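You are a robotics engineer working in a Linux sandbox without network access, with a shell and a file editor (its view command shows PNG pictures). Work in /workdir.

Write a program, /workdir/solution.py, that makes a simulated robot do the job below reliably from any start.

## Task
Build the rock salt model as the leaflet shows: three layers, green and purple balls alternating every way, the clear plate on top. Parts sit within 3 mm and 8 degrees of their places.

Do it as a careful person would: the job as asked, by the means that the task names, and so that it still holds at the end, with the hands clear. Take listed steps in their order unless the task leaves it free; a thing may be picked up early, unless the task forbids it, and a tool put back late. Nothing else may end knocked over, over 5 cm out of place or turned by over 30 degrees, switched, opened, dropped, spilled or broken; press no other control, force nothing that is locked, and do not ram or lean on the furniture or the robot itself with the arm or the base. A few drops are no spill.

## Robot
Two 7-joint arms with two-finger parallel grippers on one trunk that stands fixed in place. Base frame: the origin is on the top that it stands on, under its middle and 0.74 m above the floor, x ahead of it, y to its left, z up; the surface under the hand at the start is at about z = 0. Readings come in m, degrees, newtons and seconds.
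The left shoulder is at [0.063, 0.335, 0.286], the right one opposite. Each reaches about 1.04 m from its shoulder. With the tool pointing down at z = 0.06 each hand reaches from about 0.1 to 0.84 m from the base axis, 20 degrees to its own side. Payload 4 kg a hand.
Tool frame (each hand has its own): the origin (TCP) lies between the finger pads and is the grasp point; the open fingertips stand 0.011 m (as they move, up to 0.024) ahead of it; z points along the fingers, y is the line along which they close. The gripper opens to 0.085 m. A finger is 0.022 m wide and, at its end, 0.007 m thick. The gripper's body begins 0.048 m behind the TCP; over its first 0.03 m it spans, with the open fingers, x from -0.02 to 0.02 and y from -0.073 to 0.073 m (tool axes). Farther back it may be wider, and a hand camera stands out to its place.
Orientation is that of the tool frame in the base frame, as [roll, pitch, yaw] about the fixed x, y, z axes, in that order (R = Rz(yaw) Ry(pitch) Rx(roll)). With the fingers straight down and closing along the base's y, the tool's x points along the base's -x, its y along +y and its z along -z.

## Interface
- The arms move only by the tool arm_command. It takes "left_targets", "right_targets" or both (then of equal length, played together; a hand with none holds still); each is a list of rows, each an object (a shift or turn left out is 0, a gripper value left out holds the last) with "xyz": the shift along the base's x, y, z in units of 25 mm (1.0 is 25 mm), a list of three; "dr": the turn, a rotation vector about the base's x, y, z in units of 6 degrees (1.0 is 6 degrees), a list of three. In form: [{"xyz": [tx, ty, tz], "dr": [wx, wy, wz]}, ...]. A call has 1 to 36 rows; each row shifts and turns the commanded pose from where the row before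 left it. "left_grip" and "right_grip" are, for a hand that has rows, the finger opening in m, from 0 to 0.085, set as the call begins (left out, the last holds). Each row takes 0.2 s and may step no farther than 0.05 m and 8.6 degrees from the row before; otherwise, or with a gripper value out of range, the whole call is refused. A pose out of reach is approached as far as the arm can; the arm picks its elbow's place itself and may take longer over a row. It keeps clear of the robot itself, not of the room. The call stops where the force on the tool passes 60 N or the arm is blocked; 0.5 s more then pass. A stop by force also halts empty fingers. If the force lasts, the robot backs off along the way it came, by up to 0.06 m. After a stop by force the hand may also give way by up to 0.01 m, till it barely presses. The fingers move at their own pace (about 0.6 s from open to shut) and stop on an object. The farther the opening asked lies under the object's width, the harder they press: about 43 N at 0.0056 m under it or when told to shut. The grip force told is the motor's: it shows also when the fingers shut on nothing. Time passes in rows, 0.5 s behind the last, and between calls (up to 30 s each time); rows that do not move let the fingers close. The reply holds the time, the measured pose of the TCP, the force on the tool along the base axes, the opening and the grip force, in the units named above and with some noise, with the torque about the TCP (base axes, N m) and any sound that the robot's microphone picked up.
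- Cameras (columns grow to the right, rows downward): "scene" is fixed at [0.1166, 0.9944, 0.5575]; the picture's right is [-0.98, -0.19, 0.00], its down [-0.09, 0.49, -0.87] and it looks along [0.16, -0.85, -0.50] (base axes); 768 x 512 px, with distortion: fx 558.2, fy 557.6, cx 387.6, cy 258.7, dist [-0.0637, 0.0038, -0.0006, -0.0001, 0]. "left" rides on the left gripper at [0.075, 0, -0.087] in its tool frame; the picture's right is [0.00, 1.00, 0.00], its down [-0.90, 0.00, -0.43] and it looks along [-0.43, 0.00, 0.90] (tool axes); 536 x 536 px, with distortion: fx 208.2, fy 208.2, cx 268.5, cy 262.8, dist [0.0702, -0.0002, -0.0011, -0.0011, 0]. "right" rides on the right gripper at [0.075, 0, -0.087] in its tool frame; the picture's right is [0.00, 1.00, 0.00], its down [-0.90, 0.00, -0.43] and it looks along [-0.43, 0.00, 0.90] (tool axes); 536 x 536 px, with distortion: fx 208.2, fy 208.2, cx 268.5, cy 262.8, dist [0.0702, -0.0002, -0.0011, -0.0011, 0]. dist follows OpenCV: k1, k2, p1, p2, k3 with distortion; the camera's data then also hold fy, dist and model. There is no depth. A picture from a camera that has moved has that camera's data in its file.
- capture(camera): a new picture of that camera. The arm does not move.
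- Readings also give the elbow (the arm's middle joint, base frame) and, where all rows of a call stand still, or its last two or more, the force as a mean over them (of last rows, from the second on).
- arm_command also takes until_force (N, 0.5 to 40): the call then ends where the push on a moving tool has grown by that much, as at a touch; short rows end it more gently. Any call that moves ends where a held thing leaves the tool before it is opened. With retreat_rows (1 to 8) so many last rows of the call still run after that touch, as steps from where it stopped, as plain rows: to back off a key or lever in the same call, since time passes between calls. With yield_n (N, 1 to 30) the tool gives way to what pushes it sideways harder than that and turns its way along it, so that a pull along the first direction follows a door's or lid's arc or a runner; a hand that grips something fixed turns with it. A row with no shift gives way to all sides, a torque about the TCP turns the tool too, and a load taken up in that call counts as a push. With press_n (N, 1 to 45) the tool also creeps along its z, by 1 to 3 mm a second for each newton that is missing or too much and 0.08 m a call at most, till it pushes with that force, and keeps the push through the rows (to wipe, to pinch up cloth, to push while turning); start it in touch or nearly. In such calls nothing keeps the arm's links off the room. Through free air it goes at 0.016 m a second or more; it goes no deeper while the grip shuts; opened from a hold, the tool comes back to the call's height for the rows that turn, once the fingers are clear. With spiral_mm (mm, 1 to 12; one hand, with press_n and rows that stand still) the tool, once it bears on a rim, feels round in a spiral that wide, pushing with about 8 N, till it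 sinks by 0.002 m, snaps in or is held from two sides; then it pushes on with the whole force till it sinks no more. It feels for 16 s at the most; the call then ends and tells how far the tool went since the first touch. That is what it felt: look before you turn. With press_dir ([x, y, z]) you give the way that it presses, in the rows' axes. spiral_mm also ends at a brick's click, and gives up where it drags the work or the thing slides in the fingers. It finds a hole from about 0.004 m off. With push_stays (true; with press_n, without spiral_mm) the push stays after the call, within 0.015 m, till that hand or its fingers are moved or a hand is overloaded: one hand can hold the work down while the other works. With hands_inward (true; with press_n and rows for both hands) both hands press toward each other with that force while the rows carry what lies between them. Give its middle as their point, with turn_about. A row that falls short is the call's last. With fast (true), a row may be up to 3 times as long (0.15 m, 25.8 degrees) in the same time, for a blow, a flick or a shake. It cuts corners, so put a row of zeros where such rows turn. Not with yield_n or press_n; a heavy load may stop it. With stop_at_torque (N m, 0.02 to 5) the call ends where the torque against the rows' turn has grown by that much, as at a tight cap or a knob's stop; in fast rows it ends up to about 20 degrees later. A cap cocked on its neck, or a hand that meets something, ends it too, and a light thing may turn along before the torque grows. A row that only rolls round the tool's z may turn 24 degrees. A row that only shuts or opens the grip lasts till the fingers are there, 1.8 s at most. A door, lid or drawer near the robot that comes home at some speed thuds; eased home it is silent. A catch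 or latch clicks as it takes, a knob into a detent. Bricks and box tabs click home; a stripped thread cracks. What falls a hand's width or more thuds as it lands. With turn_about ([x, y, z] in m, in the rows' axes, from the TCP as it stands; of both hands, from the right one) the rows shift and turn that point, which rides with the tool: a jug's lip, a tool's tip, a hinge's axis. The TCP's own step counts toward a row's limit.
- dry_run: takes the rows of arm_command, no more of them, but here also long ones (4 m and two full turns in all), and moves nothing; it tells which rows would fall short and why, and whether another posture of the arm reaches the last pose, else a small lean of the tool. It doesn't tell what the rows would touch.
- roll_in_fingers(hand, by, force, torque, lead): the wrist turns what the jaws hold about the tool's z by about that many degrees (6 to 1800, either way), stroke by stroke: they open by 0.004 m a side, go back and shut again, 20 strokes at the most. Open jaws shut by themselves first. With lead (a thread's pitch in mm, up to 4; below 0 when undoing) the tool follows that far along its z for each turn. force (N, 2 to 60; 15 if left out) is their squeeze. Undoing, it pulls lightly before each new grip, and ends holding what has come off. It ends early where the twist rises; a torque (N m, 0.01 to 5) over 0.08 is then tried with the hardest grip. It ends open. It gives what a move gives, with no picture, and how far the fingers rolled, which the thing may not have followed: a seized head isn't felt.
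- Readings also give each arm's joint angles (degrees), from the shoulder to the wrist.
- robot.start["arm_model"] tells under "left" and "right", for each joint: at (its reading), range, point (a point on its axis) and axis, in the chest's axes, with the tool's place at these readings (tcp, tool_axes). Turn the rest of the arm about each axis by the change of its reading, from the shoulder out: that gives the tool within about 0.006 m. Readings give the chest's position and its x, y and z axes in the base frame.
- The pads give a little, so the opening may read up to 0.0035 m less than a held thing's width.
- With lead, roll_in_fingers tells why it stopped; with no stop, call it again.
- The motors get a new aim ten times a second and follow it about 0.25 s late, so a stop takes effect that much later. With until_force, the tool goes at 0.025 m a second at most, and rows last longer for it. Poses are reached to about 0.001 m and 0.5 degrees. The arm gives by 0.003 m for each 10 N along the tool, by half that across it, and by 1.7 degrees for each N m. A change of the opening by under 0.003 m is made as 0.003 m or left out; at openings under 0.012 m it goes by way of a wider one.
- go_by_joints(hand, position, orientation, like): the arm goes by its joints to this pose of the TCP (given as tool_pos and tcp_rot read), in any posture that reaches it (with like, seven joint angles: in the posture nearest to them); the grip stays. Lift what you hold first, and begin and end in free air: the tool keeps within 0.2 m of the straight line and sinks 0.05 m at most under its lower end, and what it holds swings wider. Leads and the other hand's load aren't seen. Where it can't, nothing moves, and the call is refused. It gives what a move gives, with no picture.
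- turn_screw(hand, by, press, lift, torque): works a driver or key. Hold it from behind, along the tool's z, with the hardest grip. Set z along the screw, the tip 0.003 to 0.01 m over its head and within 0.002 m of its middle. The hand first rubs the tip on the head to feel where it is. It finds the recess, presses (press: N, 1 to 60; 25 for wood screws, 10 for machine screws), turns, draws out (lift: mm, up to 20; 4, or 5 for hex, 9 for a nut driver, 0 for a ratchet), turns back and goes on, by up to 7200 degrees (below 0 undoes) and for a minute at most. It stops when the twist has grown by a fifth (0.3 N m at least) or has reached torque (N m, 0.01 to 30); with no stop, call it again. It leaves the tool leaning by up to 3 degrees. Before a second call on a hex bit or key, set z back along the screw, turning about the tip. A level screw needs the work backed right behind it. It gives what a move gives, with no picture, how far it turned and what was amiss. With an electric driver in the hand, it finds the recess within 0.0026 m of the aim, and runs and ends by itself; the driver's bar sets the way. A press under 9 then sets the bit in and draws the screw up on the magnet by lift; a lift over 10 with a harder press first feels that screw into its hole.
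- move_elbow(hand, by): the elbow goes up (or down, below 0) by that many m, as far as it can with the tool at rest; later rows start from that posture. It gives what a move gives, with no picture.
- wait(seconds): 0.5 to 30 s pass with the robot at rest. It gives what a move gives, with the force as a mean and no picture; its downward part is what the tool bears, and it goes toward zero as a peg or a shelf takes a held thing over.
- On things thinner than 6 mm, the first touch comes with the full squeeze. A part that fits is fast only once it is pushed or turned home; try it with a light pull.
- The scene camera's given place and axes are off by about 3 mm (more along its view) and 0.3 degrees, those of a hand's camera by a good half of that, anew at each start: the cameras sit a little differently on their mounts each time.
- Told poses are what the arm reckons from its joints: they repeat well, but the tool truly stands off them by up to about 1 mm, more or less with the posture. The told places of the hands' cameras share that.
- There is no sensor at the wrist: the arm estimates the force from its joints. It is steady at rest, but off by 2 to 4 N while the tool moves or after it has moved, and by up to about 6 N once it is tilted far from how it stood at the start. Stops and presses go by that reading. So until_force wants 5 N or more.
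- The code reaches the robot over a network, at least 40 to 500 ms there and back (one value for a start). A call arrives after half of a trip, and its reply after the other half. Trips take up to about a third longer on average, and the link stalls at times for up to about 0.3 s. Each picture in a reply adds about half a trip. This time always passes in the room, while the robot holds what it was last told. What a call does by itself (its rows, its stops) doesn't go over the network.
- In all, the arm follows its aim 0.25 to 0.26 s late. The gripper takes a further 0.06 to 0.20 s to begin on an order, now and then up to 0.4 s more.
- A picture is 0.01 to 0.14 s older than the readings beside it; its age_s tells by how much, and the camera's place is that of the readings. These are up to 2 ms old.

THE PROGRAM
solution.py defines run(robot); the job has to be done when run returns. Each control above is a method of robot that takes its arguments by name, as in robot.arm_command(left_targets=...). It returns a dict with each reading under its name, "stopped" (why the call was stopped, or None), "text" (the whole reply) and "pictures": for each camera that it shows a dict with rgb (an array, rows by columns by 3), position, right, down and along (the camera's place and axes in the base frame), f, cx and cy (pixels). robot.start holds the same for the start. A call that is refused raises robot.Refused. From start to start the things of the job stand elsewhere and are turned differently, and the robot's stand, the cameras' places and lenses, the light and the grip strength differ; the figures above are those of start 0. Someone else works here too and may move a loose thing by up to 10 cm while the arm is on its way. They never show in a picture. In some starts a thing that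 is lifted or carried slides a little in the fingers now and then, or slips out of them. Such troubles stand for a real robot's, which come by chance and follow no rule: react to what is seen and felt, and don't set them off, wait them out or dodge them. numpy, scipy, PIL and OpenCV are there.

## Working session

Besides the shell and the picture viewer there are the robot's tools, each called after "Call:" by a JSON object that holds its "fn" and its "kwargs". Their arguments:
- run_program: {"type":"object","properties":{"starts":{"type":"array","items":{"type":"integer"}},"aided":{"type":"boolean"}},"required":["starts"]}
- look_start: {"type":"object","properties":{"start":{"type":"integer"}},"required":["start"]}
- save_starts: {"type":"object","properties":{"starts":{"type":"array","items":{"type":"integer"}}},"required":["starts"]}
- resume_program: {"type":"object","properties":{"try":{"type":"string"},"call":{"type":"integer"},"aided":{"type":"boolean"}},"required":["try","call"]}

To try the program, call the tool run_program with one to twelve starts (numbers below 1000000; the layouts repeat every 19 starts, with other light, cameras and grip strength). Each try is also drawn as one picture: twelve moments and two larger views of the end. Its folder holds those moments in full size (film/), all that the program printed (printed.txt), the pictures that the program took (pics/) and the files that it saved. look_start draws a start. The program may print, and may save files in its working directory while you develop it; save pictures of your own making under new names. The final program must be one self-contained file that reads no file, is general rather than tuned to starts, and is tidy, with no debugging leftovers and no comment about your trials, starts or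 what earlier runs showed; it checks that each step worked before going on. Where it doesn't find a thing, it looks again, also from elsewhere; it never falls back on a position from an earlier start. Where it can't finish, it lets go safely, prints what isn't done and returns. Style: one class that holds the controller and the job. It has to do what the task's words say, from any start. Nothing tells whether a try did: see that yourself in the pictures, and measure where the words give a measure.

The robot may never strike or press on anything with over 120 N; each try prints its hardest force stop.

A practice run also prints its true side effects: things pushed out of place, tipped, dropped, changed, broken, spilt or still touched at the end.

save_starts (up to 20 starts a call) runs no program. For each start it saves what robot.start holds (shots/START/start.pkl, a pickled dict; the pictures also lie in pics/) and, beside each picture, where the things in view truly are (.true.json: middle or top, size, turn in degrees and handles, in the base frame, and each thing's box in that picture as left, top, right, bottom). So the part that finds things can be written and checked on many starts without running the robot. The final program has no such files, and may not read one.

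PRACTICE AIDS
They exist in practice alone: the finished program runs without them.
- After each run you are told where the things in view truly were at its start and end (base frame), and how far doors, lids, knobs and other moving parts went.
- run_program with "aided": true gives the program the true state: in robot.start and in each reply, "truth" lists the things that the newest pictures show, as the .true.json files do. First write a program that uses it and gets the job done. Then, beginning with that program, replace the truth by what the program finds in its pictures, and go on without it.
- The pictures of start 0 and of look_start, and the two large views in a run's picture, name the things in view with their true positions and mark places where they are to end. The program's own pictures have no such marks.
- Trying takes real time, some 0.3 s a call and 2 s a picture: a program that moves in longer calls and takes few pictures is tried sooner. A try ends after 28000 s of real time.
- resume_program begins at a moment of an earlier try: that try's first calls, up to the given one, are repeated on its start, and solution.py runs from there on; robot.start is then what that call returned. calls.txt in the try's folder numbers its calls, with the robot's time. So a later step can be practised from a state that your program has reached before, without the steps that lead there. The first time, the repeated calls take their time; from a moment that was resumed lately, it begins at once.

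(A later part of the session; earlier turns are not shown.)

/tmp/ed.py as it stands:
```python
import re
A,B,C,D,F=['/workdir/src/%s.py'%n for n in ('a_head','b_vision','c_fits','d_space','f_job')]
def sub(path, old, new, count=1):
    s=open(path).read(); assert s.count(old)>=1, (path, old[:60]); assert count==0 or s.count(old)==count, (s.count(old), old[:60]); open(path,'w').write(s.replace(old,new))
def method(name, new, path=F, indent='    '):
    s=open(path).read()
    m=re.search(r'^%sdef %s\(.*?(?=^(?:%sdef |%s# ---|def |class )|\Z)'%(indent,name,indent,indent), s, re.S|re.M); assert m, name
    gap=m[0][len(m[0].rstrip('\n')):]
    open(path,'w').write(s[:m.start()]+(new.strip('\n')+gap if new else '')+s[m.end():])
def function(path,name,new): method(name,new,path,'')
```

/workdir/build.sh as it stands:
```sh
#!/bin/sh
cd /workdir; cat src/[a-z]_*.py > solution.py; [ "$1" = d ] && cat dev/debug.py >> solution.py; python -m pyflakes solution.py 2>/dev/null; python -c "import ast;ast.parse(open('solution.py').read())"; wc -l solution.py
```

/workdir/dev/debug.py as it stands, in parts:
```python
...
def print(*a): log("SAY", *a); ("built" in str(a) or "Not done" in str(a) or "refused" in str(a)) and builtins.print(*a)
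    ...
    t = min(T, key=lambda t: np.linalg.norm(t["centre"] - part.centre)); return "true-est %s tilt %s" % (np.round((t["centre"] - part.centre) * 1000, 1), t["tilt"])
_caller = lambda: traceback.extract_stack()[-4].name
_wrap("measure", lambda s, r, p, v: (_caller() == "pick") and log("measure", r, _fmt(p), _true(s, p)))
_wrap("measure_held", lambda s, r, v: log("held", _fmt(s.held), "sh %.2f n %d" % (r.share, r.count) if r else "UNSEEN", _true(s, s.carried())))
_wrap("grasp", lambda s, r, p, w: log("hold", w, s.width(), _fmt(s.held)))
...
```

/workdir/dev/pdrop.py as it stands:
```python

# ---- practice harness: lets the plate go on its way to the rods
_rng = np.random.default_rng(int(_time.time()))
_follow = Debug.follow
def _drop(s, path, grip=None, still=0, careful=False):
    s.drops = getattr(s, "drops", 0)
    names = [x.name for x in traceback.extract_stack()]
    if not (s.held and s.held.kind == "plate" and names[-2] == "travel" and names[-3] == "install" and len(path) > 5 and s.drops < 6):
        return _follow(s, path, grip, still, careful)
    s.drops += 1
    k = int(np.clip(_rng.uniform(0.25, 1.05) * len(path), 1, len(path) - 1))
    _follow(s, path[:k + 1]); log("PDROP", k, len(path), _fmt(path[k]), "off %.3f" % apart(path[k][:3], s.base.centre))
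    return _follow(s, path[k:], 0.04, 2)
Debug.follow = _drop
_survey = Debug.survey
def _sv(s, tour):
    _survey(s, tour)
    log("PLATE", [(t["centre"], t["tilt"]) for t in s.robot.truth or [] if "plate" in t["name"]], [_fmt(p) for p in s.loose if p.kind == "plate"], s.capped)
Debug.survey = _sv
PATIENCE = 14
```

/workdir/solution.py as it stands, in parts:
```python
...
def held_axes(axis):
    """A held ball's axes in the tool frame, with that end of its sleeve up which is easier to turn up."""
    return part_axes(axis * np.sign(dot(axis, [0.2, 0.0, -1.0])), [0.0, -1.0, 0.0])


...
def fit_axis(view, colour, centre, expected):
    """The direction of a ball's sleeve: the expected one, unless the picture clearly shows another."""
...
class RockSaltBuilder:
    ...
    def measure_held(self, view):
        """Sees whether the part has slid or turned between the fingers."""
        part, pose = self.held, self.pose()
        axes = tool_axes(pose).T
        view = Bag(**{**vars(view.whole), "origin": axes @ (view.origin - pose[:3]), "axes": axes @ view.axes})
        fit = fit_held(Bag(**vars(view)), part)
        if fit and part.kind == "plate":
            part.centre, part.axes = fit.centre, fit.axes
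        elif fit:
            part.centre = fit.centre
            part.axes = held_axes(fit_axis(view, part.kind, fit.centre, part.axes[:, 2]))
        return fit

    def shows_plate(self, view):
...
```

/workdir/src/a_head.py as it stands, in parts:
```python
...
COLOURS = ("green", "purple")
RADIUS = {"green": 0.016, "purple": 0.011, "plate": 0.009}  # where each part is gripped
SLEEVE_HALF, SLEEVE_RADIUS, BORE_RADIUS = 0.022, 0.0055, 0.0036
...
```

View /tmp/a.png

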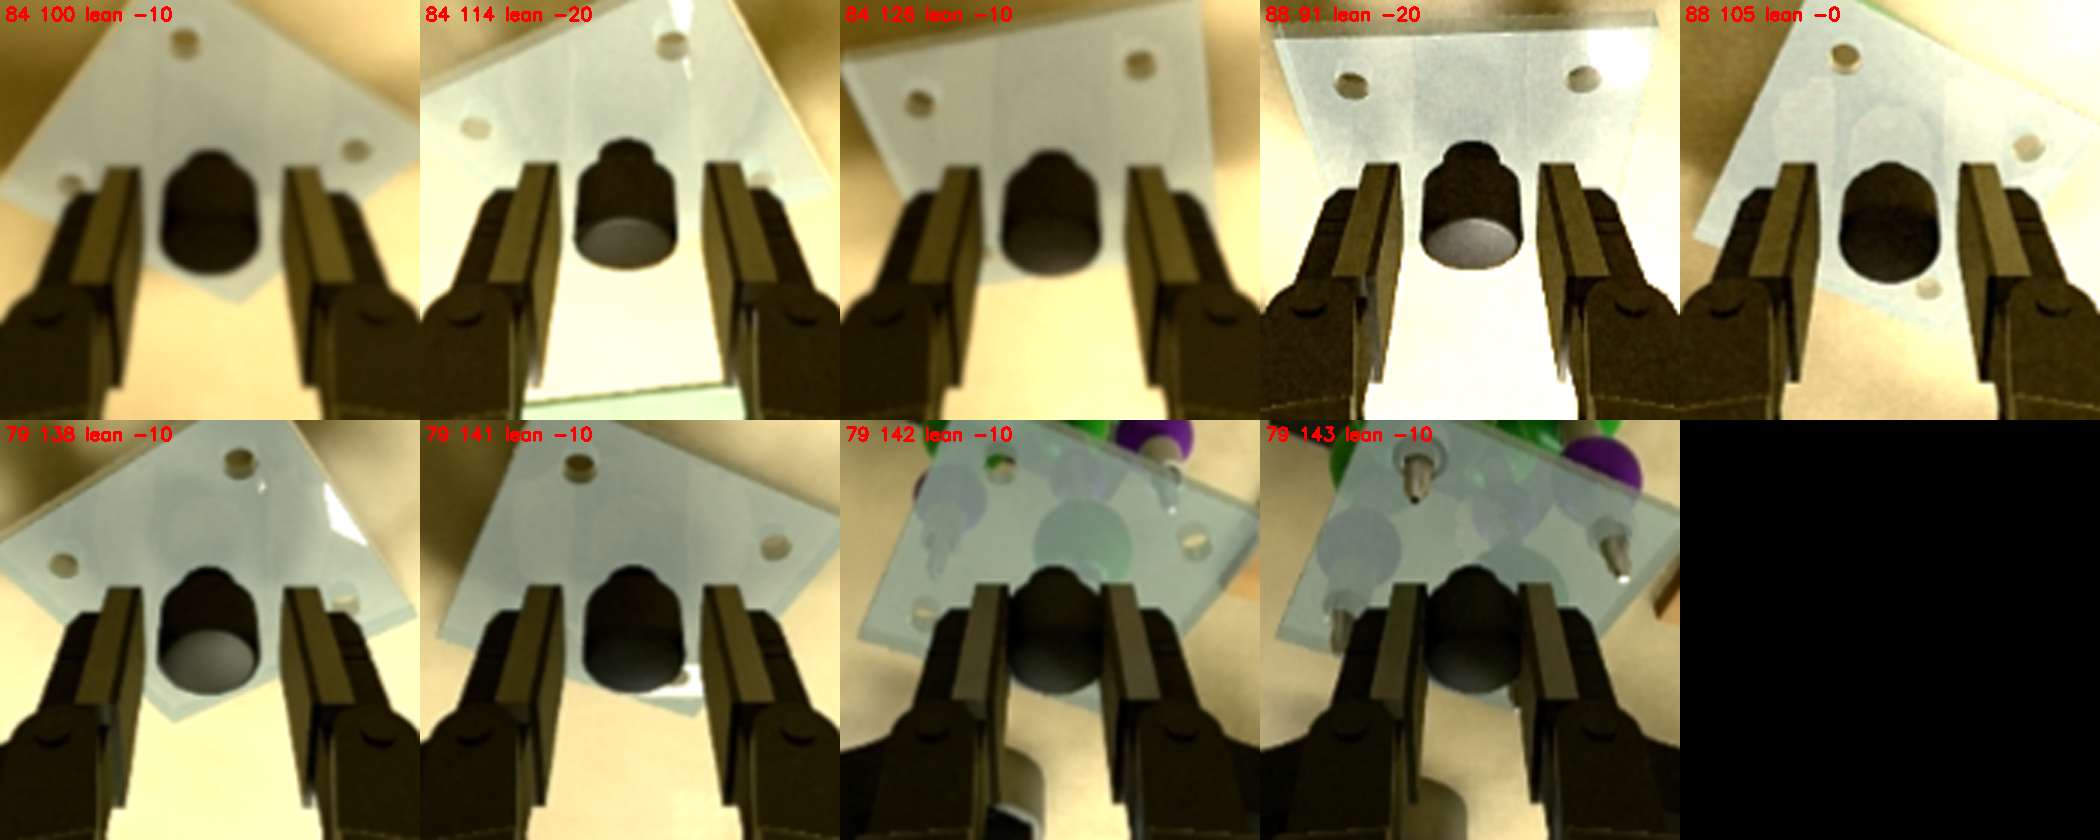

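```bash
cd /workdir && sed -i 's/"plate": 0.009}/"plate": 0.0105}/' src/a_head.py && sed -i 's/^PATIENCE = 14/PATIENCE = 10/' dev/pdrop.py && python dev/mkres.py dev/pdrop.py 018_start8{2,3,4,6,7,8,9} 018_start90 >/dev/null; tail -c 300 solution.py
```

```text
= Debug.__new__(Debug); vars(b).update(w); b.robot = r
    try: b.build(); b.park(); builtins.print("capped", b.capped, "drops", getattr(b, "drops", 0))
    except Exception: log(traceback.format_exc()); builtins.print("EXC", traceback.format_exc()[-300:])
    log("END calls", r.calls, "pics", r.n)
```

Call:
{"fn": "resume_program", "kwargs": {"try": "018_start83", "call": 344, "aided": true}}

```text
start 83: the program ran to its end; ended at 966 s after 132 calls; force stops 0; side effects: none; picture: runs/020_start83/film.png
truly, at the start (base frame, m): lattice base middle [0.255, 0.18, 0.083], turned -90.0 degrees; green chloride ball middle [0.346, -0.082, 0.022], turned 82.0 degrees; purple sodium ball middle [0.164, 0.118, 0.022], turned -167.0 degrees; green chloride ball middle [0.149, 0.169, 0.022], turned 73.0 degrees; purple sodium ball middle [0.201, -0.27, 0.022], turned -59.0 degrees; purple sodium ball middle [0.146, 0.284, 0.022], turned 108.0 degrees; green chloride ball middle [0.338, -0.186, 0.022], turned -22.0 degrees; purple sodium ball middle [0.215, 0.283, 0.022], turned 8.0 degrees; green chloride ball middle [0.356, 0.142, 0.022], turned -165.0 degrees; green chloride ball middle [0.223, 0.434, 0.034], turned -49.0 degrees; purple sodium ball middle [0.166, 0.525, 0.022], turned -12.0 degrees; green chloride ball middle [0.361, 0.436, 0.022], turned -110.0 degrees; purple sodium ball middle [0.275, 0.527, 0.022], turned -54.0 degrees; top plate middle [0.121, 0.022,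 0.014], turned 102.0 degrees; leaflet middle [0.546, 0.055, 0.133], turned -99.0 degrees; peg board middle [0.283, 0.005, 0.014], turned -95.0 degrees
truly, at the end (base frame, m): lattice base middle [0.255, 0.18, 0.083], turned -90.0 degrees; green chloride ball middle [0.277, 0.202, 0.086], turned -34.0 degrees; purple sodium ball middle [0.278, 0.202, 0.042], turned 68.0 degrees; green chloride ball middle [0.277, 0.158, 0.042], turned 65.0 degrees; purple sodium ball middle [0.278, 0.202, 0.13], turned -37.0 degrees; purple sodium ball middle [0.233, 0.158, 0.13], turned -33.0 degrees; green chloride ball middle [0.233, 0.158, 0.086], turned -172.0 degrees; purple sodium ball middle [0.233, 0.158, 0.042], turned -119.0 degrees; green chloride ball middle [0.233, 0.202, 0.042], turned 15.0 degrees; green chloride ball middle [0.233, 0.203, 0.13], turned 106.0 degrees; purple sodium ball middle [0.233, 0.201, 0.086], turned 22.0 degrees; green chloride ball middle [0.278, 0.158, 0.13], turned 159.0 degrees; purple sodium ball middle [0.277, 0.158, 0.086], turned -93.0 degrees; top plate middle [0.217, 0.104, 0.014], turned -152.0 degrees; collection rack middle [0.305, -0.755, 0.042], turned -90.0 degrees; peg board middle [0.259, 0.407, 0.014], turned -92.0 degrees
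capped False drops 2
```

Call:
{"fn": "resume_program", "kwargs": {"try": "018_start84", "call": 348, "aided": true}}

```text
start 84: the program ran to its end; ended at 962 s after 152 calls; force stops 0; side effects: none; picture: runs/021_start84/film.png
truly, at the start (base frame, m): lattice base middle [0.282, 0.086, 0.083], turned 170.0 degrees; green chloride ball middle [0.273, -0.2, 0.034], turned -90.0 degrees; purple sodium ball middle [0.404, 0.02, 0.022], turned 47.0 degrees; green chloride ball middle [0.399, -0.07, 0.022], turned -3.0 degrees; purple sodium ball middle [0.191, -0.335, 0.022], turned -94.0 degrees; purple sodium ball middle [0.216, -0.168, 0.022], turned -93.0 degrees; green chloride ball middle [0.168, 0.113, 0.022], turned 49.0 degrees; purple sodium ball middle [0.402, 0.398, 0.022], turned -39.0 degrees; green chloride ball middle [0.374, 0.315, 0.022], turned -5.0 degrees; green chloride ball middle [0.247, 0.433, 0.022], turned -122.0 degrees; purple sodium ball middle [0.2, -0.041, 0.022], turned 24.0 degrees; green chloride ball middle [0.179, 0.387, 0.022], turned 18.0 degrees; purple sodium ball middle [0.196, 0.323, 0.022], turned -142.0 degrees; top plate middle [0.278, -0.377, 0.014], turned 23.0 degrees; leaflet middle [0.586, 0.079, 0.133], turned -74.0 degrees; peg board middle [0.301, -0.12, 0.014], turned -88.0 degrees
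truly, at the end (base frame, m): lattice base middle [0.282, 0.086, 0.083], turned 170.0 degrees; green chloride ball middle [0.299, 0.061, 0.086], turned -26.0 degrees; purple sodium ball middle [0.3, 0.06, 0.042], turned 53.0 degrees; green chloride ball middle [0.307, 0.103, 0.042], turned 89.0 degrees; purple sodium ball middle [0.264, 0.112, 0.13], turned -84.0 degrees; purple sodium ball middle [0.256, 0.067, 0.086], turned 89.0 degrees; green chloride ball middle [0.256, 0.068, 0.042], turned 50.0 degrees; purple sodium ball middle [0.307, 0.104, 0.086], turned -41.0 degrees; green chloride ball middle [0.264, 0.111, 0.086], turned -64.0 degrees; green chloride ball middle [0.256, 0.068, 0.13], turned 92.0 degrees; purple sodium ball middle [0.264, 0.111, 0.042], turned 114.0 degrees; green chloride ball middle [0.307, 0.103, 0.13], turned 20.0 degrees; purple sodium ball middle [0.3, 0.06, 0.13], turned -174.0 degrees; top plate middle [0.285, 0.087, 0.18], turned -8.0 degrees; collection rack middle [0.355, -0.855, 0.042], turned -90.0 degrees; peg board middle [0.295, 0.29, 0.014], turned -90.0 degrees
capped False drops 1
```

Call:
{"fn": "resume_program", "kwargs": {"try": "018_start88", "call": 302, "aided": true}}

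```text
start 88: the program ran to its end; ended at 862 s after 86 calls; force stops 0; side effects: none; picture: runs/022_start88/film.png
truly, at the start (base frame, m): lattice base middle [0.456, 0.029, 0.083], turned -114.0 degrees; green chloride ball middle [0.46, 0.212, 0.022], turned 133.0 degrees; purple sodium ball middle [0.232, -0.176, 0.022], turned 179.0 degrees; green chloride ball middle [0.258, -0.229, 0.022], turned 93.0 degrees; purple sodium ball middle [0.426, -0.233, 0.022], turned -107.0 degrees; purple sodium ball middle [0.408, -0.156, 0.022], turned -87.0 degrees; green chloride ball middle [0.325, -0.14, 0.034], turned 19.0 degrees; purple sodium ball middle [0.299, 0.378, 0.022], turned 17.0 degrees; green chloride ball middle [0.289, 0.146, 0.022], turned -171.0 degrees; green chloride ball middle [0.237, 0.143, 0.022], turned 93.0 degrees; purple sodium ball middle [0.23, 0.012, 0.022], turned -178.0 degrees; green chloride ball middle [0.245, 0.351, 0.022], turned 35.0 degrees; purple sodium ball middle [0.223, 0.101, 0.022], turned 87.0 degrees; top plate middle [0.205, -0.327, 0.014], turned -133.0 degrees; peg board middle [0.345, -0.18, 0.014], turned -90.0 degrees; peg board middle [0.342, 0.249, 0.014], turned -87.0 degrees
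truly, at the end (base frame, m): lattice base middle [0.456, 0.029, 0.083], turned -114.0 degrees; green chloride ball middle [0.426, 0.017, 0.086], turned 138.0 degrees; purple sodium ball middle [0.467, 0.0, 0.086], turned 80.0 degrees; green chloride ball middle [0.467, 0.0, 0.13], turned 55.0 degrees; purple sodium ball middle [0.444, 0.058, 0.086], turned -2.0 degrees; purple sodium ball middle [0.485, 0.041, 0.13], turned 8.0 degrees; green chloride ball middle [0.485, 0.04, 0.086], turned -121.0 degrees; purple sodium ball middle [0.426, 0.018, 0.13], turned -171.0 degrees; green chloride ball middle [0.467, 0.0, 0.042], turned 39.0 degrees; green chloride ball middle [0.445, 0.058, 0.042], turned -94.0 degrees; purple sodium ball middle [0.427, 0.017, 0.042], turned -11.0 degrees; green chloride ball middle [0.444, 0.058, 0.13], turned 126.0 degrees; purple sodium ball middle [0.484, 0.04, 0.042], turned 167.0 degrees; top plate middle [0.113, -0.194, 0.016], turned 106.0 degrees
capped False drops 0
```

Call:
{"fn": "resume_program", "kwargs": {"try": "018_start89", "call": 325, "aided": true}}

```text
start 89: the program ran to its end; ended at 925 s after 106 calls; force stops 0; side effects: none; picture: runs/023_start89/film.png
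truly, at the start (base frame, m): lattice base middle [0.287, 0.008, 0.083], turned 84.0 degrees; green chloride ball middle [0.166, -0.133, 0.022], turned -115.0 degrees; purple sodium ball middle [0.398, -0.073, 0.022], turned -172.0 degrees; green chloride ball middle [0.389, -0.15, 0.016], turned 87.0 degrees; purple sodium ball middle [0.371, -0.288, 0.022], turned -12.0 degrees; purple sodium ball middle [0.243, -0.335, 0.022], turned 165.0 degrees; green chloride ball middle [0.283, -0.11, 0.022], turned -30.0 degrees; purple sodium ball middle [0.171, 0.139, 0.022], turned 14.0 degrees; green chloride ball middle [0.388, 0.135, 0.022], turned -132.0 degrees; green chloride ball middle [0.222, 0.202, 0.022], turned 97.0 degrees; purple sodium ball middle [0.386, 0.076, 0.022], turned -10.0 degrees; green chloride ball middle [0.375, 0.279, 0.022], turned 9.0 degrees; purple sodium ball middle [0.218, 0.149, 0.022], turned -91.0 degrees; top plate middle [0.416, -0.384, 0.014], turned 174.0 degrees; leaflet middle [0.625, -0.1, 0.133], turned -93.0 degrees; peg board middle [0.295, -0.24, 0.014], turned -84.0 degrees
truly, at the end (base frame, m): lattice base middle [0.287, 0.008, 0.083], turned 84.0 degrees; green chloride ball middle [0.311, 0.029, 0.086], turned 54.0 degrees; purple sodium ball middle [0.267, 0.032, 0.086], turned -10.0 degrees; green chloride ball middle [0.266, 0.032, 0.13], turned 109.0 degrees; purple sodium ball middle [0.311, 0.028, 0.13], turned 42.0 degrees; purple sodium ball middle [0.263, -0.011, 0.13], turned -125.0 degrees; green chloride ball middle [0.262, -0.011, 0.086], turned 178.0 degrees; purple sodium ball middle [0.311, 0.029, 0.042], turned -86.0 degrees; green chloride ball middle [0.267, 0.032, 0.042], turned 46.0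 degrees; green chloride ball middle [0.307, -0.015, 0.042], turned 53.0 degrees; purple sodium ball middle [0.262, -0.012, 0.042], turned -114.0 degrees; green chloride ball middle [0.307, -0.016, 0.13], turned -87.0 degrees; purple sodium ball middle [0.306, -0.016, 0.086], turned 37.0 degrees; top plate middle [0.287, 0.008, 0.165], turned -95.0 degrees
capped True drops 2
```

Call:
{"fn": "resume_program", "kwargs": {"try": "018_start90", "call": 417, "aided": true}}

```text
start 90: the program ran to its end; ended at 1279 s after 114 calls; force stops 0; side effects: none; picture: runs/024_start90/film.png
truly, at the start (base frame, m): lattice base middle [0.291, 0.049, 0.083], turned 84.0 degrees; green chloride ball middle [0.168, -0.365, 0.022], turned 79.0 degrees; purple sodium ball middle [0.336, -0.321, 0.022], turned -17.0 degrees; green chloride ball middle [0.123, -0.142, 0.022], turned 128.0 degrees; purple sodium ball middle [0.253, -0.138, 0.034], turned -147.0 degrees; purple sodium ball middle [0.237, -0.181, 0.034], turned 102.0 degrees; green chloride ball middle [0.153, 0.057, 0.022], turned 55.0 degrees; purple sodium ball middle [0.256, 0.366, 0.022], turned 66.0 degrees; green chloride ball middle [0.354, 0.21, 0.022], turned -169.0 degrees; green chloride ball middle [0.151, -0.078, 0.022], turned 88.0 degrees; purple sodium ball middle [0.342, 0.287, 0.022], turned -79.0 degrees; green chloride ball middle [0.172, -0.01, 0.022], turned 151.0 degrees; purple sodium ball middle [0.14, 0.196, 0.022], turned 54.0 degrees; top plate middle [0.365, -0.247, 0.014], turned -104.0 degrees; leaflet middle [0.559, 0.079, 0.133], turned -97.0 degrees; peg board middle [0.245, -0.18, 0.014], turned -90.0 degrees
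truly, at the end (base frame, m): lattice base middle [0.291, 0.049, 0.083], turned 84.0 degrees; green chloride ball middle [0.311, 0.025, 0.13], turned 27.0 degrees; purple sodium ball middle [0.267, 0.029, 0.13], turned -5.0 degrees; green chloride ball middle [0.272, 0.073, 0.13], turned -111.0 degrees; purple sodium ball middle [0.267, 0.029, 0.042], turned 47.0 degrees; purple sodium ball middle [0.31, 0.025, 0.086], turned -152.0 degrees; green chloride ball middle [0.31, 0.025, 0.042], turned -124.0 degrees; purple sodium ball middle [0.271, 0.073, 0.086], turned 82.0 degrees; green chloride ball middle [0.271, 0.073, 0.042], turned 30.0 degrees; green chloride ball middle [0.266, 0.029, 0.086], turned -3.0 degrees; purple sodium ball middle [0.315, 0.068, 0.042], turned 3.0 degrees; green chloride ball middle [0.315, 0.068, 0.086], turned -36.0 degrees; purple sodium ball middle [0.315, 0.069, 0.13], turned 108.0 degrees; top plate middle [0.297, 0.045, 0.179], turned -176.0 degrees
capped False drops 2
```

```bash
cd /workdir; for d in runs/02[0-4]*; do echo $d; grep "PDROP\|PLATE\|GIVE\|END\|MISS" $d/log.txt | cut -c1-150 | uniq; done
```

```text
runs/020_start83
GIVE WAY
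PDROP 10 17 [0.2107 0.1274 0.2700 216.7 -0.3337 -0.1334] off 0.069
PLATE [([0.176, -0.002, 0.014], 0)] ['{kind=plate centre=[0.1765 -0.0012 0.0000] ax=[-0. -0.  1.]}'] False
PDROP 5 7 [0.2424 0.1495 0.2186 60.6 0.0998 0.3834] off 0.033
PLATE [([0.217, 0.104, 0.014], 180)] [] False
END calls 132 pics 49
runs/021_start84
GIVE WAY
PLATE [([0.292, -0.384, 0.014], 0)] ['{kind=plate centre=[0.2942 -0.3841 0.0000] ax=[-0. -0.  1.]}'] False
GIVE WAY
PLATE [([0.291, -0.384, 0.014], 0)] ['{kind=plate centre=[0.2917 -0.3840 0.0000] ax=[ 0. -0.  1.]}'] False
PDROP 14 15 [0.2842 0.0848 0.2166 -31.3 -10.2 0.2949] off 0.002
PLATE [([0.285, 0.087, 0.18], 0)] [] False
END calls 152 pics 54
runs/022_start88
PLATE [([0.113, -0.194, 0.016], 139)] [] False
END calls 86 pics 34
runs/023_start89
GIVE WAY
PDROP 15 28 [0.4275 -0.1604 0.2226 42.0 -0.1000 0.1447] off 0.220
PLATE [([0.415, -0.138, 0.014], 0)] ['{kind=plate centre=[0.4141 -0.1387 0.0000] ax=[0. 0. 1.]}'] False
PDROP 5 6 [0.2861 0.0072 0.2172 45.4 0.3001 -0.0999] off 0.001
PLATE [([0.287, 0.008, 0.165], 0)] [] False
PLATE [([0.287, 0.008, 0.165], 0)] [] True
END calls 106 pics 38
runs/024_start90
PDROP 3 10 [0.3390 -0.1477 0.2256 -132.1 -0.2668 -0.0000] off 0.203
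PLATE [([0.339, -0.081, 0.02], 9)] ['{kind=plate centre=[0.3348 -0.0799 0.0000] ax=[ 0. -0.  1.]}'] False
PDROP 14 17 [0.2900 0.0484 0.2700 -20.7 0.1002 -0.0001] off 0.000
PLATE [([0.297, 0.045, 0.179], 5)] [] False
END calls 114 pics 40
```

```bash
cd /workdir && ls -ld --time-style=+%H:%M runs/02[0-4]* | awk '{print $6,$7}' | tr '\n' ' '; python - <<'E'
exec(open('/tmp/ed.py').read())
sub(F,'''            part.axes = held_axes(fit_axis(view, part.kind, fit.centre, part.axes[:, 2]))
        return fit
''','''            part.axes = held_axes(fit_axis(view, part.kind, fit.centre, part.axes[:, 2]))
''')
p='dev/debug.py'; s=open(p).read()
s=s.replace('''"sh %.2f n %d" % (r.share, r.count) if r else "UNSEEN"''','''"sh %.2f n %d" % (_held[0].share, _held[0].count) if _held[0] else "UNSEEN"''')
s=s.replace('_caller = lambda','''_held, _fit_held = [None], fit_held
def fit_held(*a):
    _held[0] = _fit_held(*a); return _held[0]
_caller = lambda''')
open(p,'w').write(s)
E
./build.sh; cat > dev/lint.py <<'E'
import ast,re,collections
src=open('/workdir/solution.py').read(); t=ast.parse(src)
words=collections.Counter(re.findall(r'[A-Za-z_]\w*',src))
for n in ast.walk(t):
    if isinstance(n,ast.FunctionDef):
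        if words[n.name]<2: print('unused def',n.name)
        loads={x.id for x in ast.walk(n) if isinstance(x,ast.Name) and isinstance(x.ctx,ast.Load)}
        for x in ast.walk(n):
            nm=x.id if isinstance(x,ast.Name) and isinstance(x.ctx,ast.Store) else x.arg if isinstance(x,ast.arg) else None
            if nm and nm not in loads and nm not in('_','self'): print('unused local',n.name,nm)
for n in t.body:
    if isinstance(n,ast.Assign):
        for x in ast.walk(n):
            if isinstance(x,ast.Name) and isinstance(x.ctx,ast.Store) and words[x.id]<2: print('unused const',x.id)
for i,l in enumerate(src.split('\n'),1):
    if len(l)>132: print(i,len(l),l.strip())
E
python dev/lint.py
```

```text
04:17 runs/020_start83 04:39 runs/021_start84 04:58 runs/022_start88 05:17 runs/023_start89 05:43 runs/024_start90 1562 solution.py
unused def __init__
681 139 weights.append(np.hypot(np.cos(a), np.sin(a) * facing) * size * np.radians(15) * (1 if shown else np.clip(facing * 3, 0.5, 1)))
819 134 return np.array([[*corner, 0.008] for corner in rod_feet(Bag(centre=np.zeros(3), yaw=0.0)) * 1.4 @ part.axes.T + part.centre])
1103 136 capsules += [(seat(self.base, rod, layer),) * 2 + (RADIUS[colour_at(rod, layer)],) for layer in range(self.stacks[rod])]
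1201 144 routes = np.stack([poses, shifted(poses, 0.03 * UP), shifted(poses, 0.09 * UP), raised(poses, TRANSIT), away, raised(away, TRANSIT)], 1)
1202 159 costs = costs + self.reluctance(self.hand, spots, poses) + 0.5 * apart(spots, self.pose()[:3]) + 0.2 * np.abs(wrap(poses[:, 3] - self.pose()[3])) / 180
1217 151 path = np.vstack([line(here, a)[:-1] if a[2] > here[2] else middle[:0], middle, line(b, end)[1:] if b[2] > end[2] else middle[:0]])
1355 145 in_sight = exposure(view, part.centre) > 0.7 and (np.abs(part.centre[:2] - area.mean(0)) < np.ptp(area, axis=0) / 2 - 0.04).all()
1397 134 key=lambda centre: ((centre[2] - z) / 0.006) ** 2 + 4 * (abs(self.support(centre) + height - centre[2]) > 0.001))
```

```bash
cd /workdir && ls && wc -l src/*.py solution.py && python dev/lint.py && cat /tmp/ed.py
```

```text
build.sh
dev
pics
runs
shots
solution.py
src
start0
   226 src/a_head.py
   294 src/b_vision.py
   238 src/c_fits.py
   138 src/d_space.py
   666 src/f_job.py
  1562 solution.py
  3124 total
unused def __init__
681 139 weights.append(np.hypot(np.cos(a), np.sin(a) * facing) * size * np.radians(15) * (1 if shown else np.clip(facing * 3, 0.5, 1)))
819 134 return np.array([[*corner, 0.008] for corner in rod_feet(Bag(centre=np.zeros(3), yaw=0.0)) * 1.4 @ part.axes.T + part.centre])
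1103 136 capsules += [(seat(self.base, rod, layer),) * 2 + (RADIUS[colour_at(rod, layer)],) for layer in range(self.stacks[rod])]
1201 144 routes = np.stack([poses, shifted(poses, 0.03 * UP), shifted(poses, 0.09 * UP), raised(poses, TRANSIT), away, raised(away, TRANSIT)], 1)
1202 159 costs = costs + self.reluctance(self.hand, spots, poses) + 0.5 * apart(spots, self.pose()[:3]) + 0.2 * np.abs(wrap(poses[:, 3] - self.pose()[3])) / 180
1217 151 path = np.vstack([line(here, a)[:-1] if a[2] > here[2] else middle[:0], middle, line(b, end)[1:] if b[2] > end[2] else middle[:0]])
1355 145 in_sight = exposure(view, part.centre) > 0.7 and (np.abs(part.centre[:2] - area.mean(0)) < np.ptp(area, axis=0) / 2 - 0.04).all()
1397 134 key=lambda centre: ((centre[2] - z) / 0.006) ** 2 + 4 * (abs(self.support(centre) + height - centre[2]) > 0.001))
import re
A,B,C,D,F=['/workdir/src/%s.py'%n for n in ('a_head','b_vision','c_fits','d_space','f_job')]
def sub(path, old, new, count=1):
    s=open(path).read(); assert s.count(old)>=1, (path, old[:60]); assert count==0 or s.count(old)==count, (s.count(old), old[:60]); open(path,'w').write(s.replace(old,new))
def method(name, new, path=F, indent='    '):
    s=open(path).read()
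    m=re.search(r'^%sdef %s\(.*?(?=^(?:%sdef |%s# ---|def |class )|\Z)'%(indent,name,indent,indent), s, re.S|re.M); assert m, name
    gap=m[0][len(m[0].rstrip('\n')):]
    open(path,'w').write(s[:m.start()]+(new.strip('\n')+gap if new else '')+s[m.end():])
def function(path,name,new): method(name,new,path,'')
```

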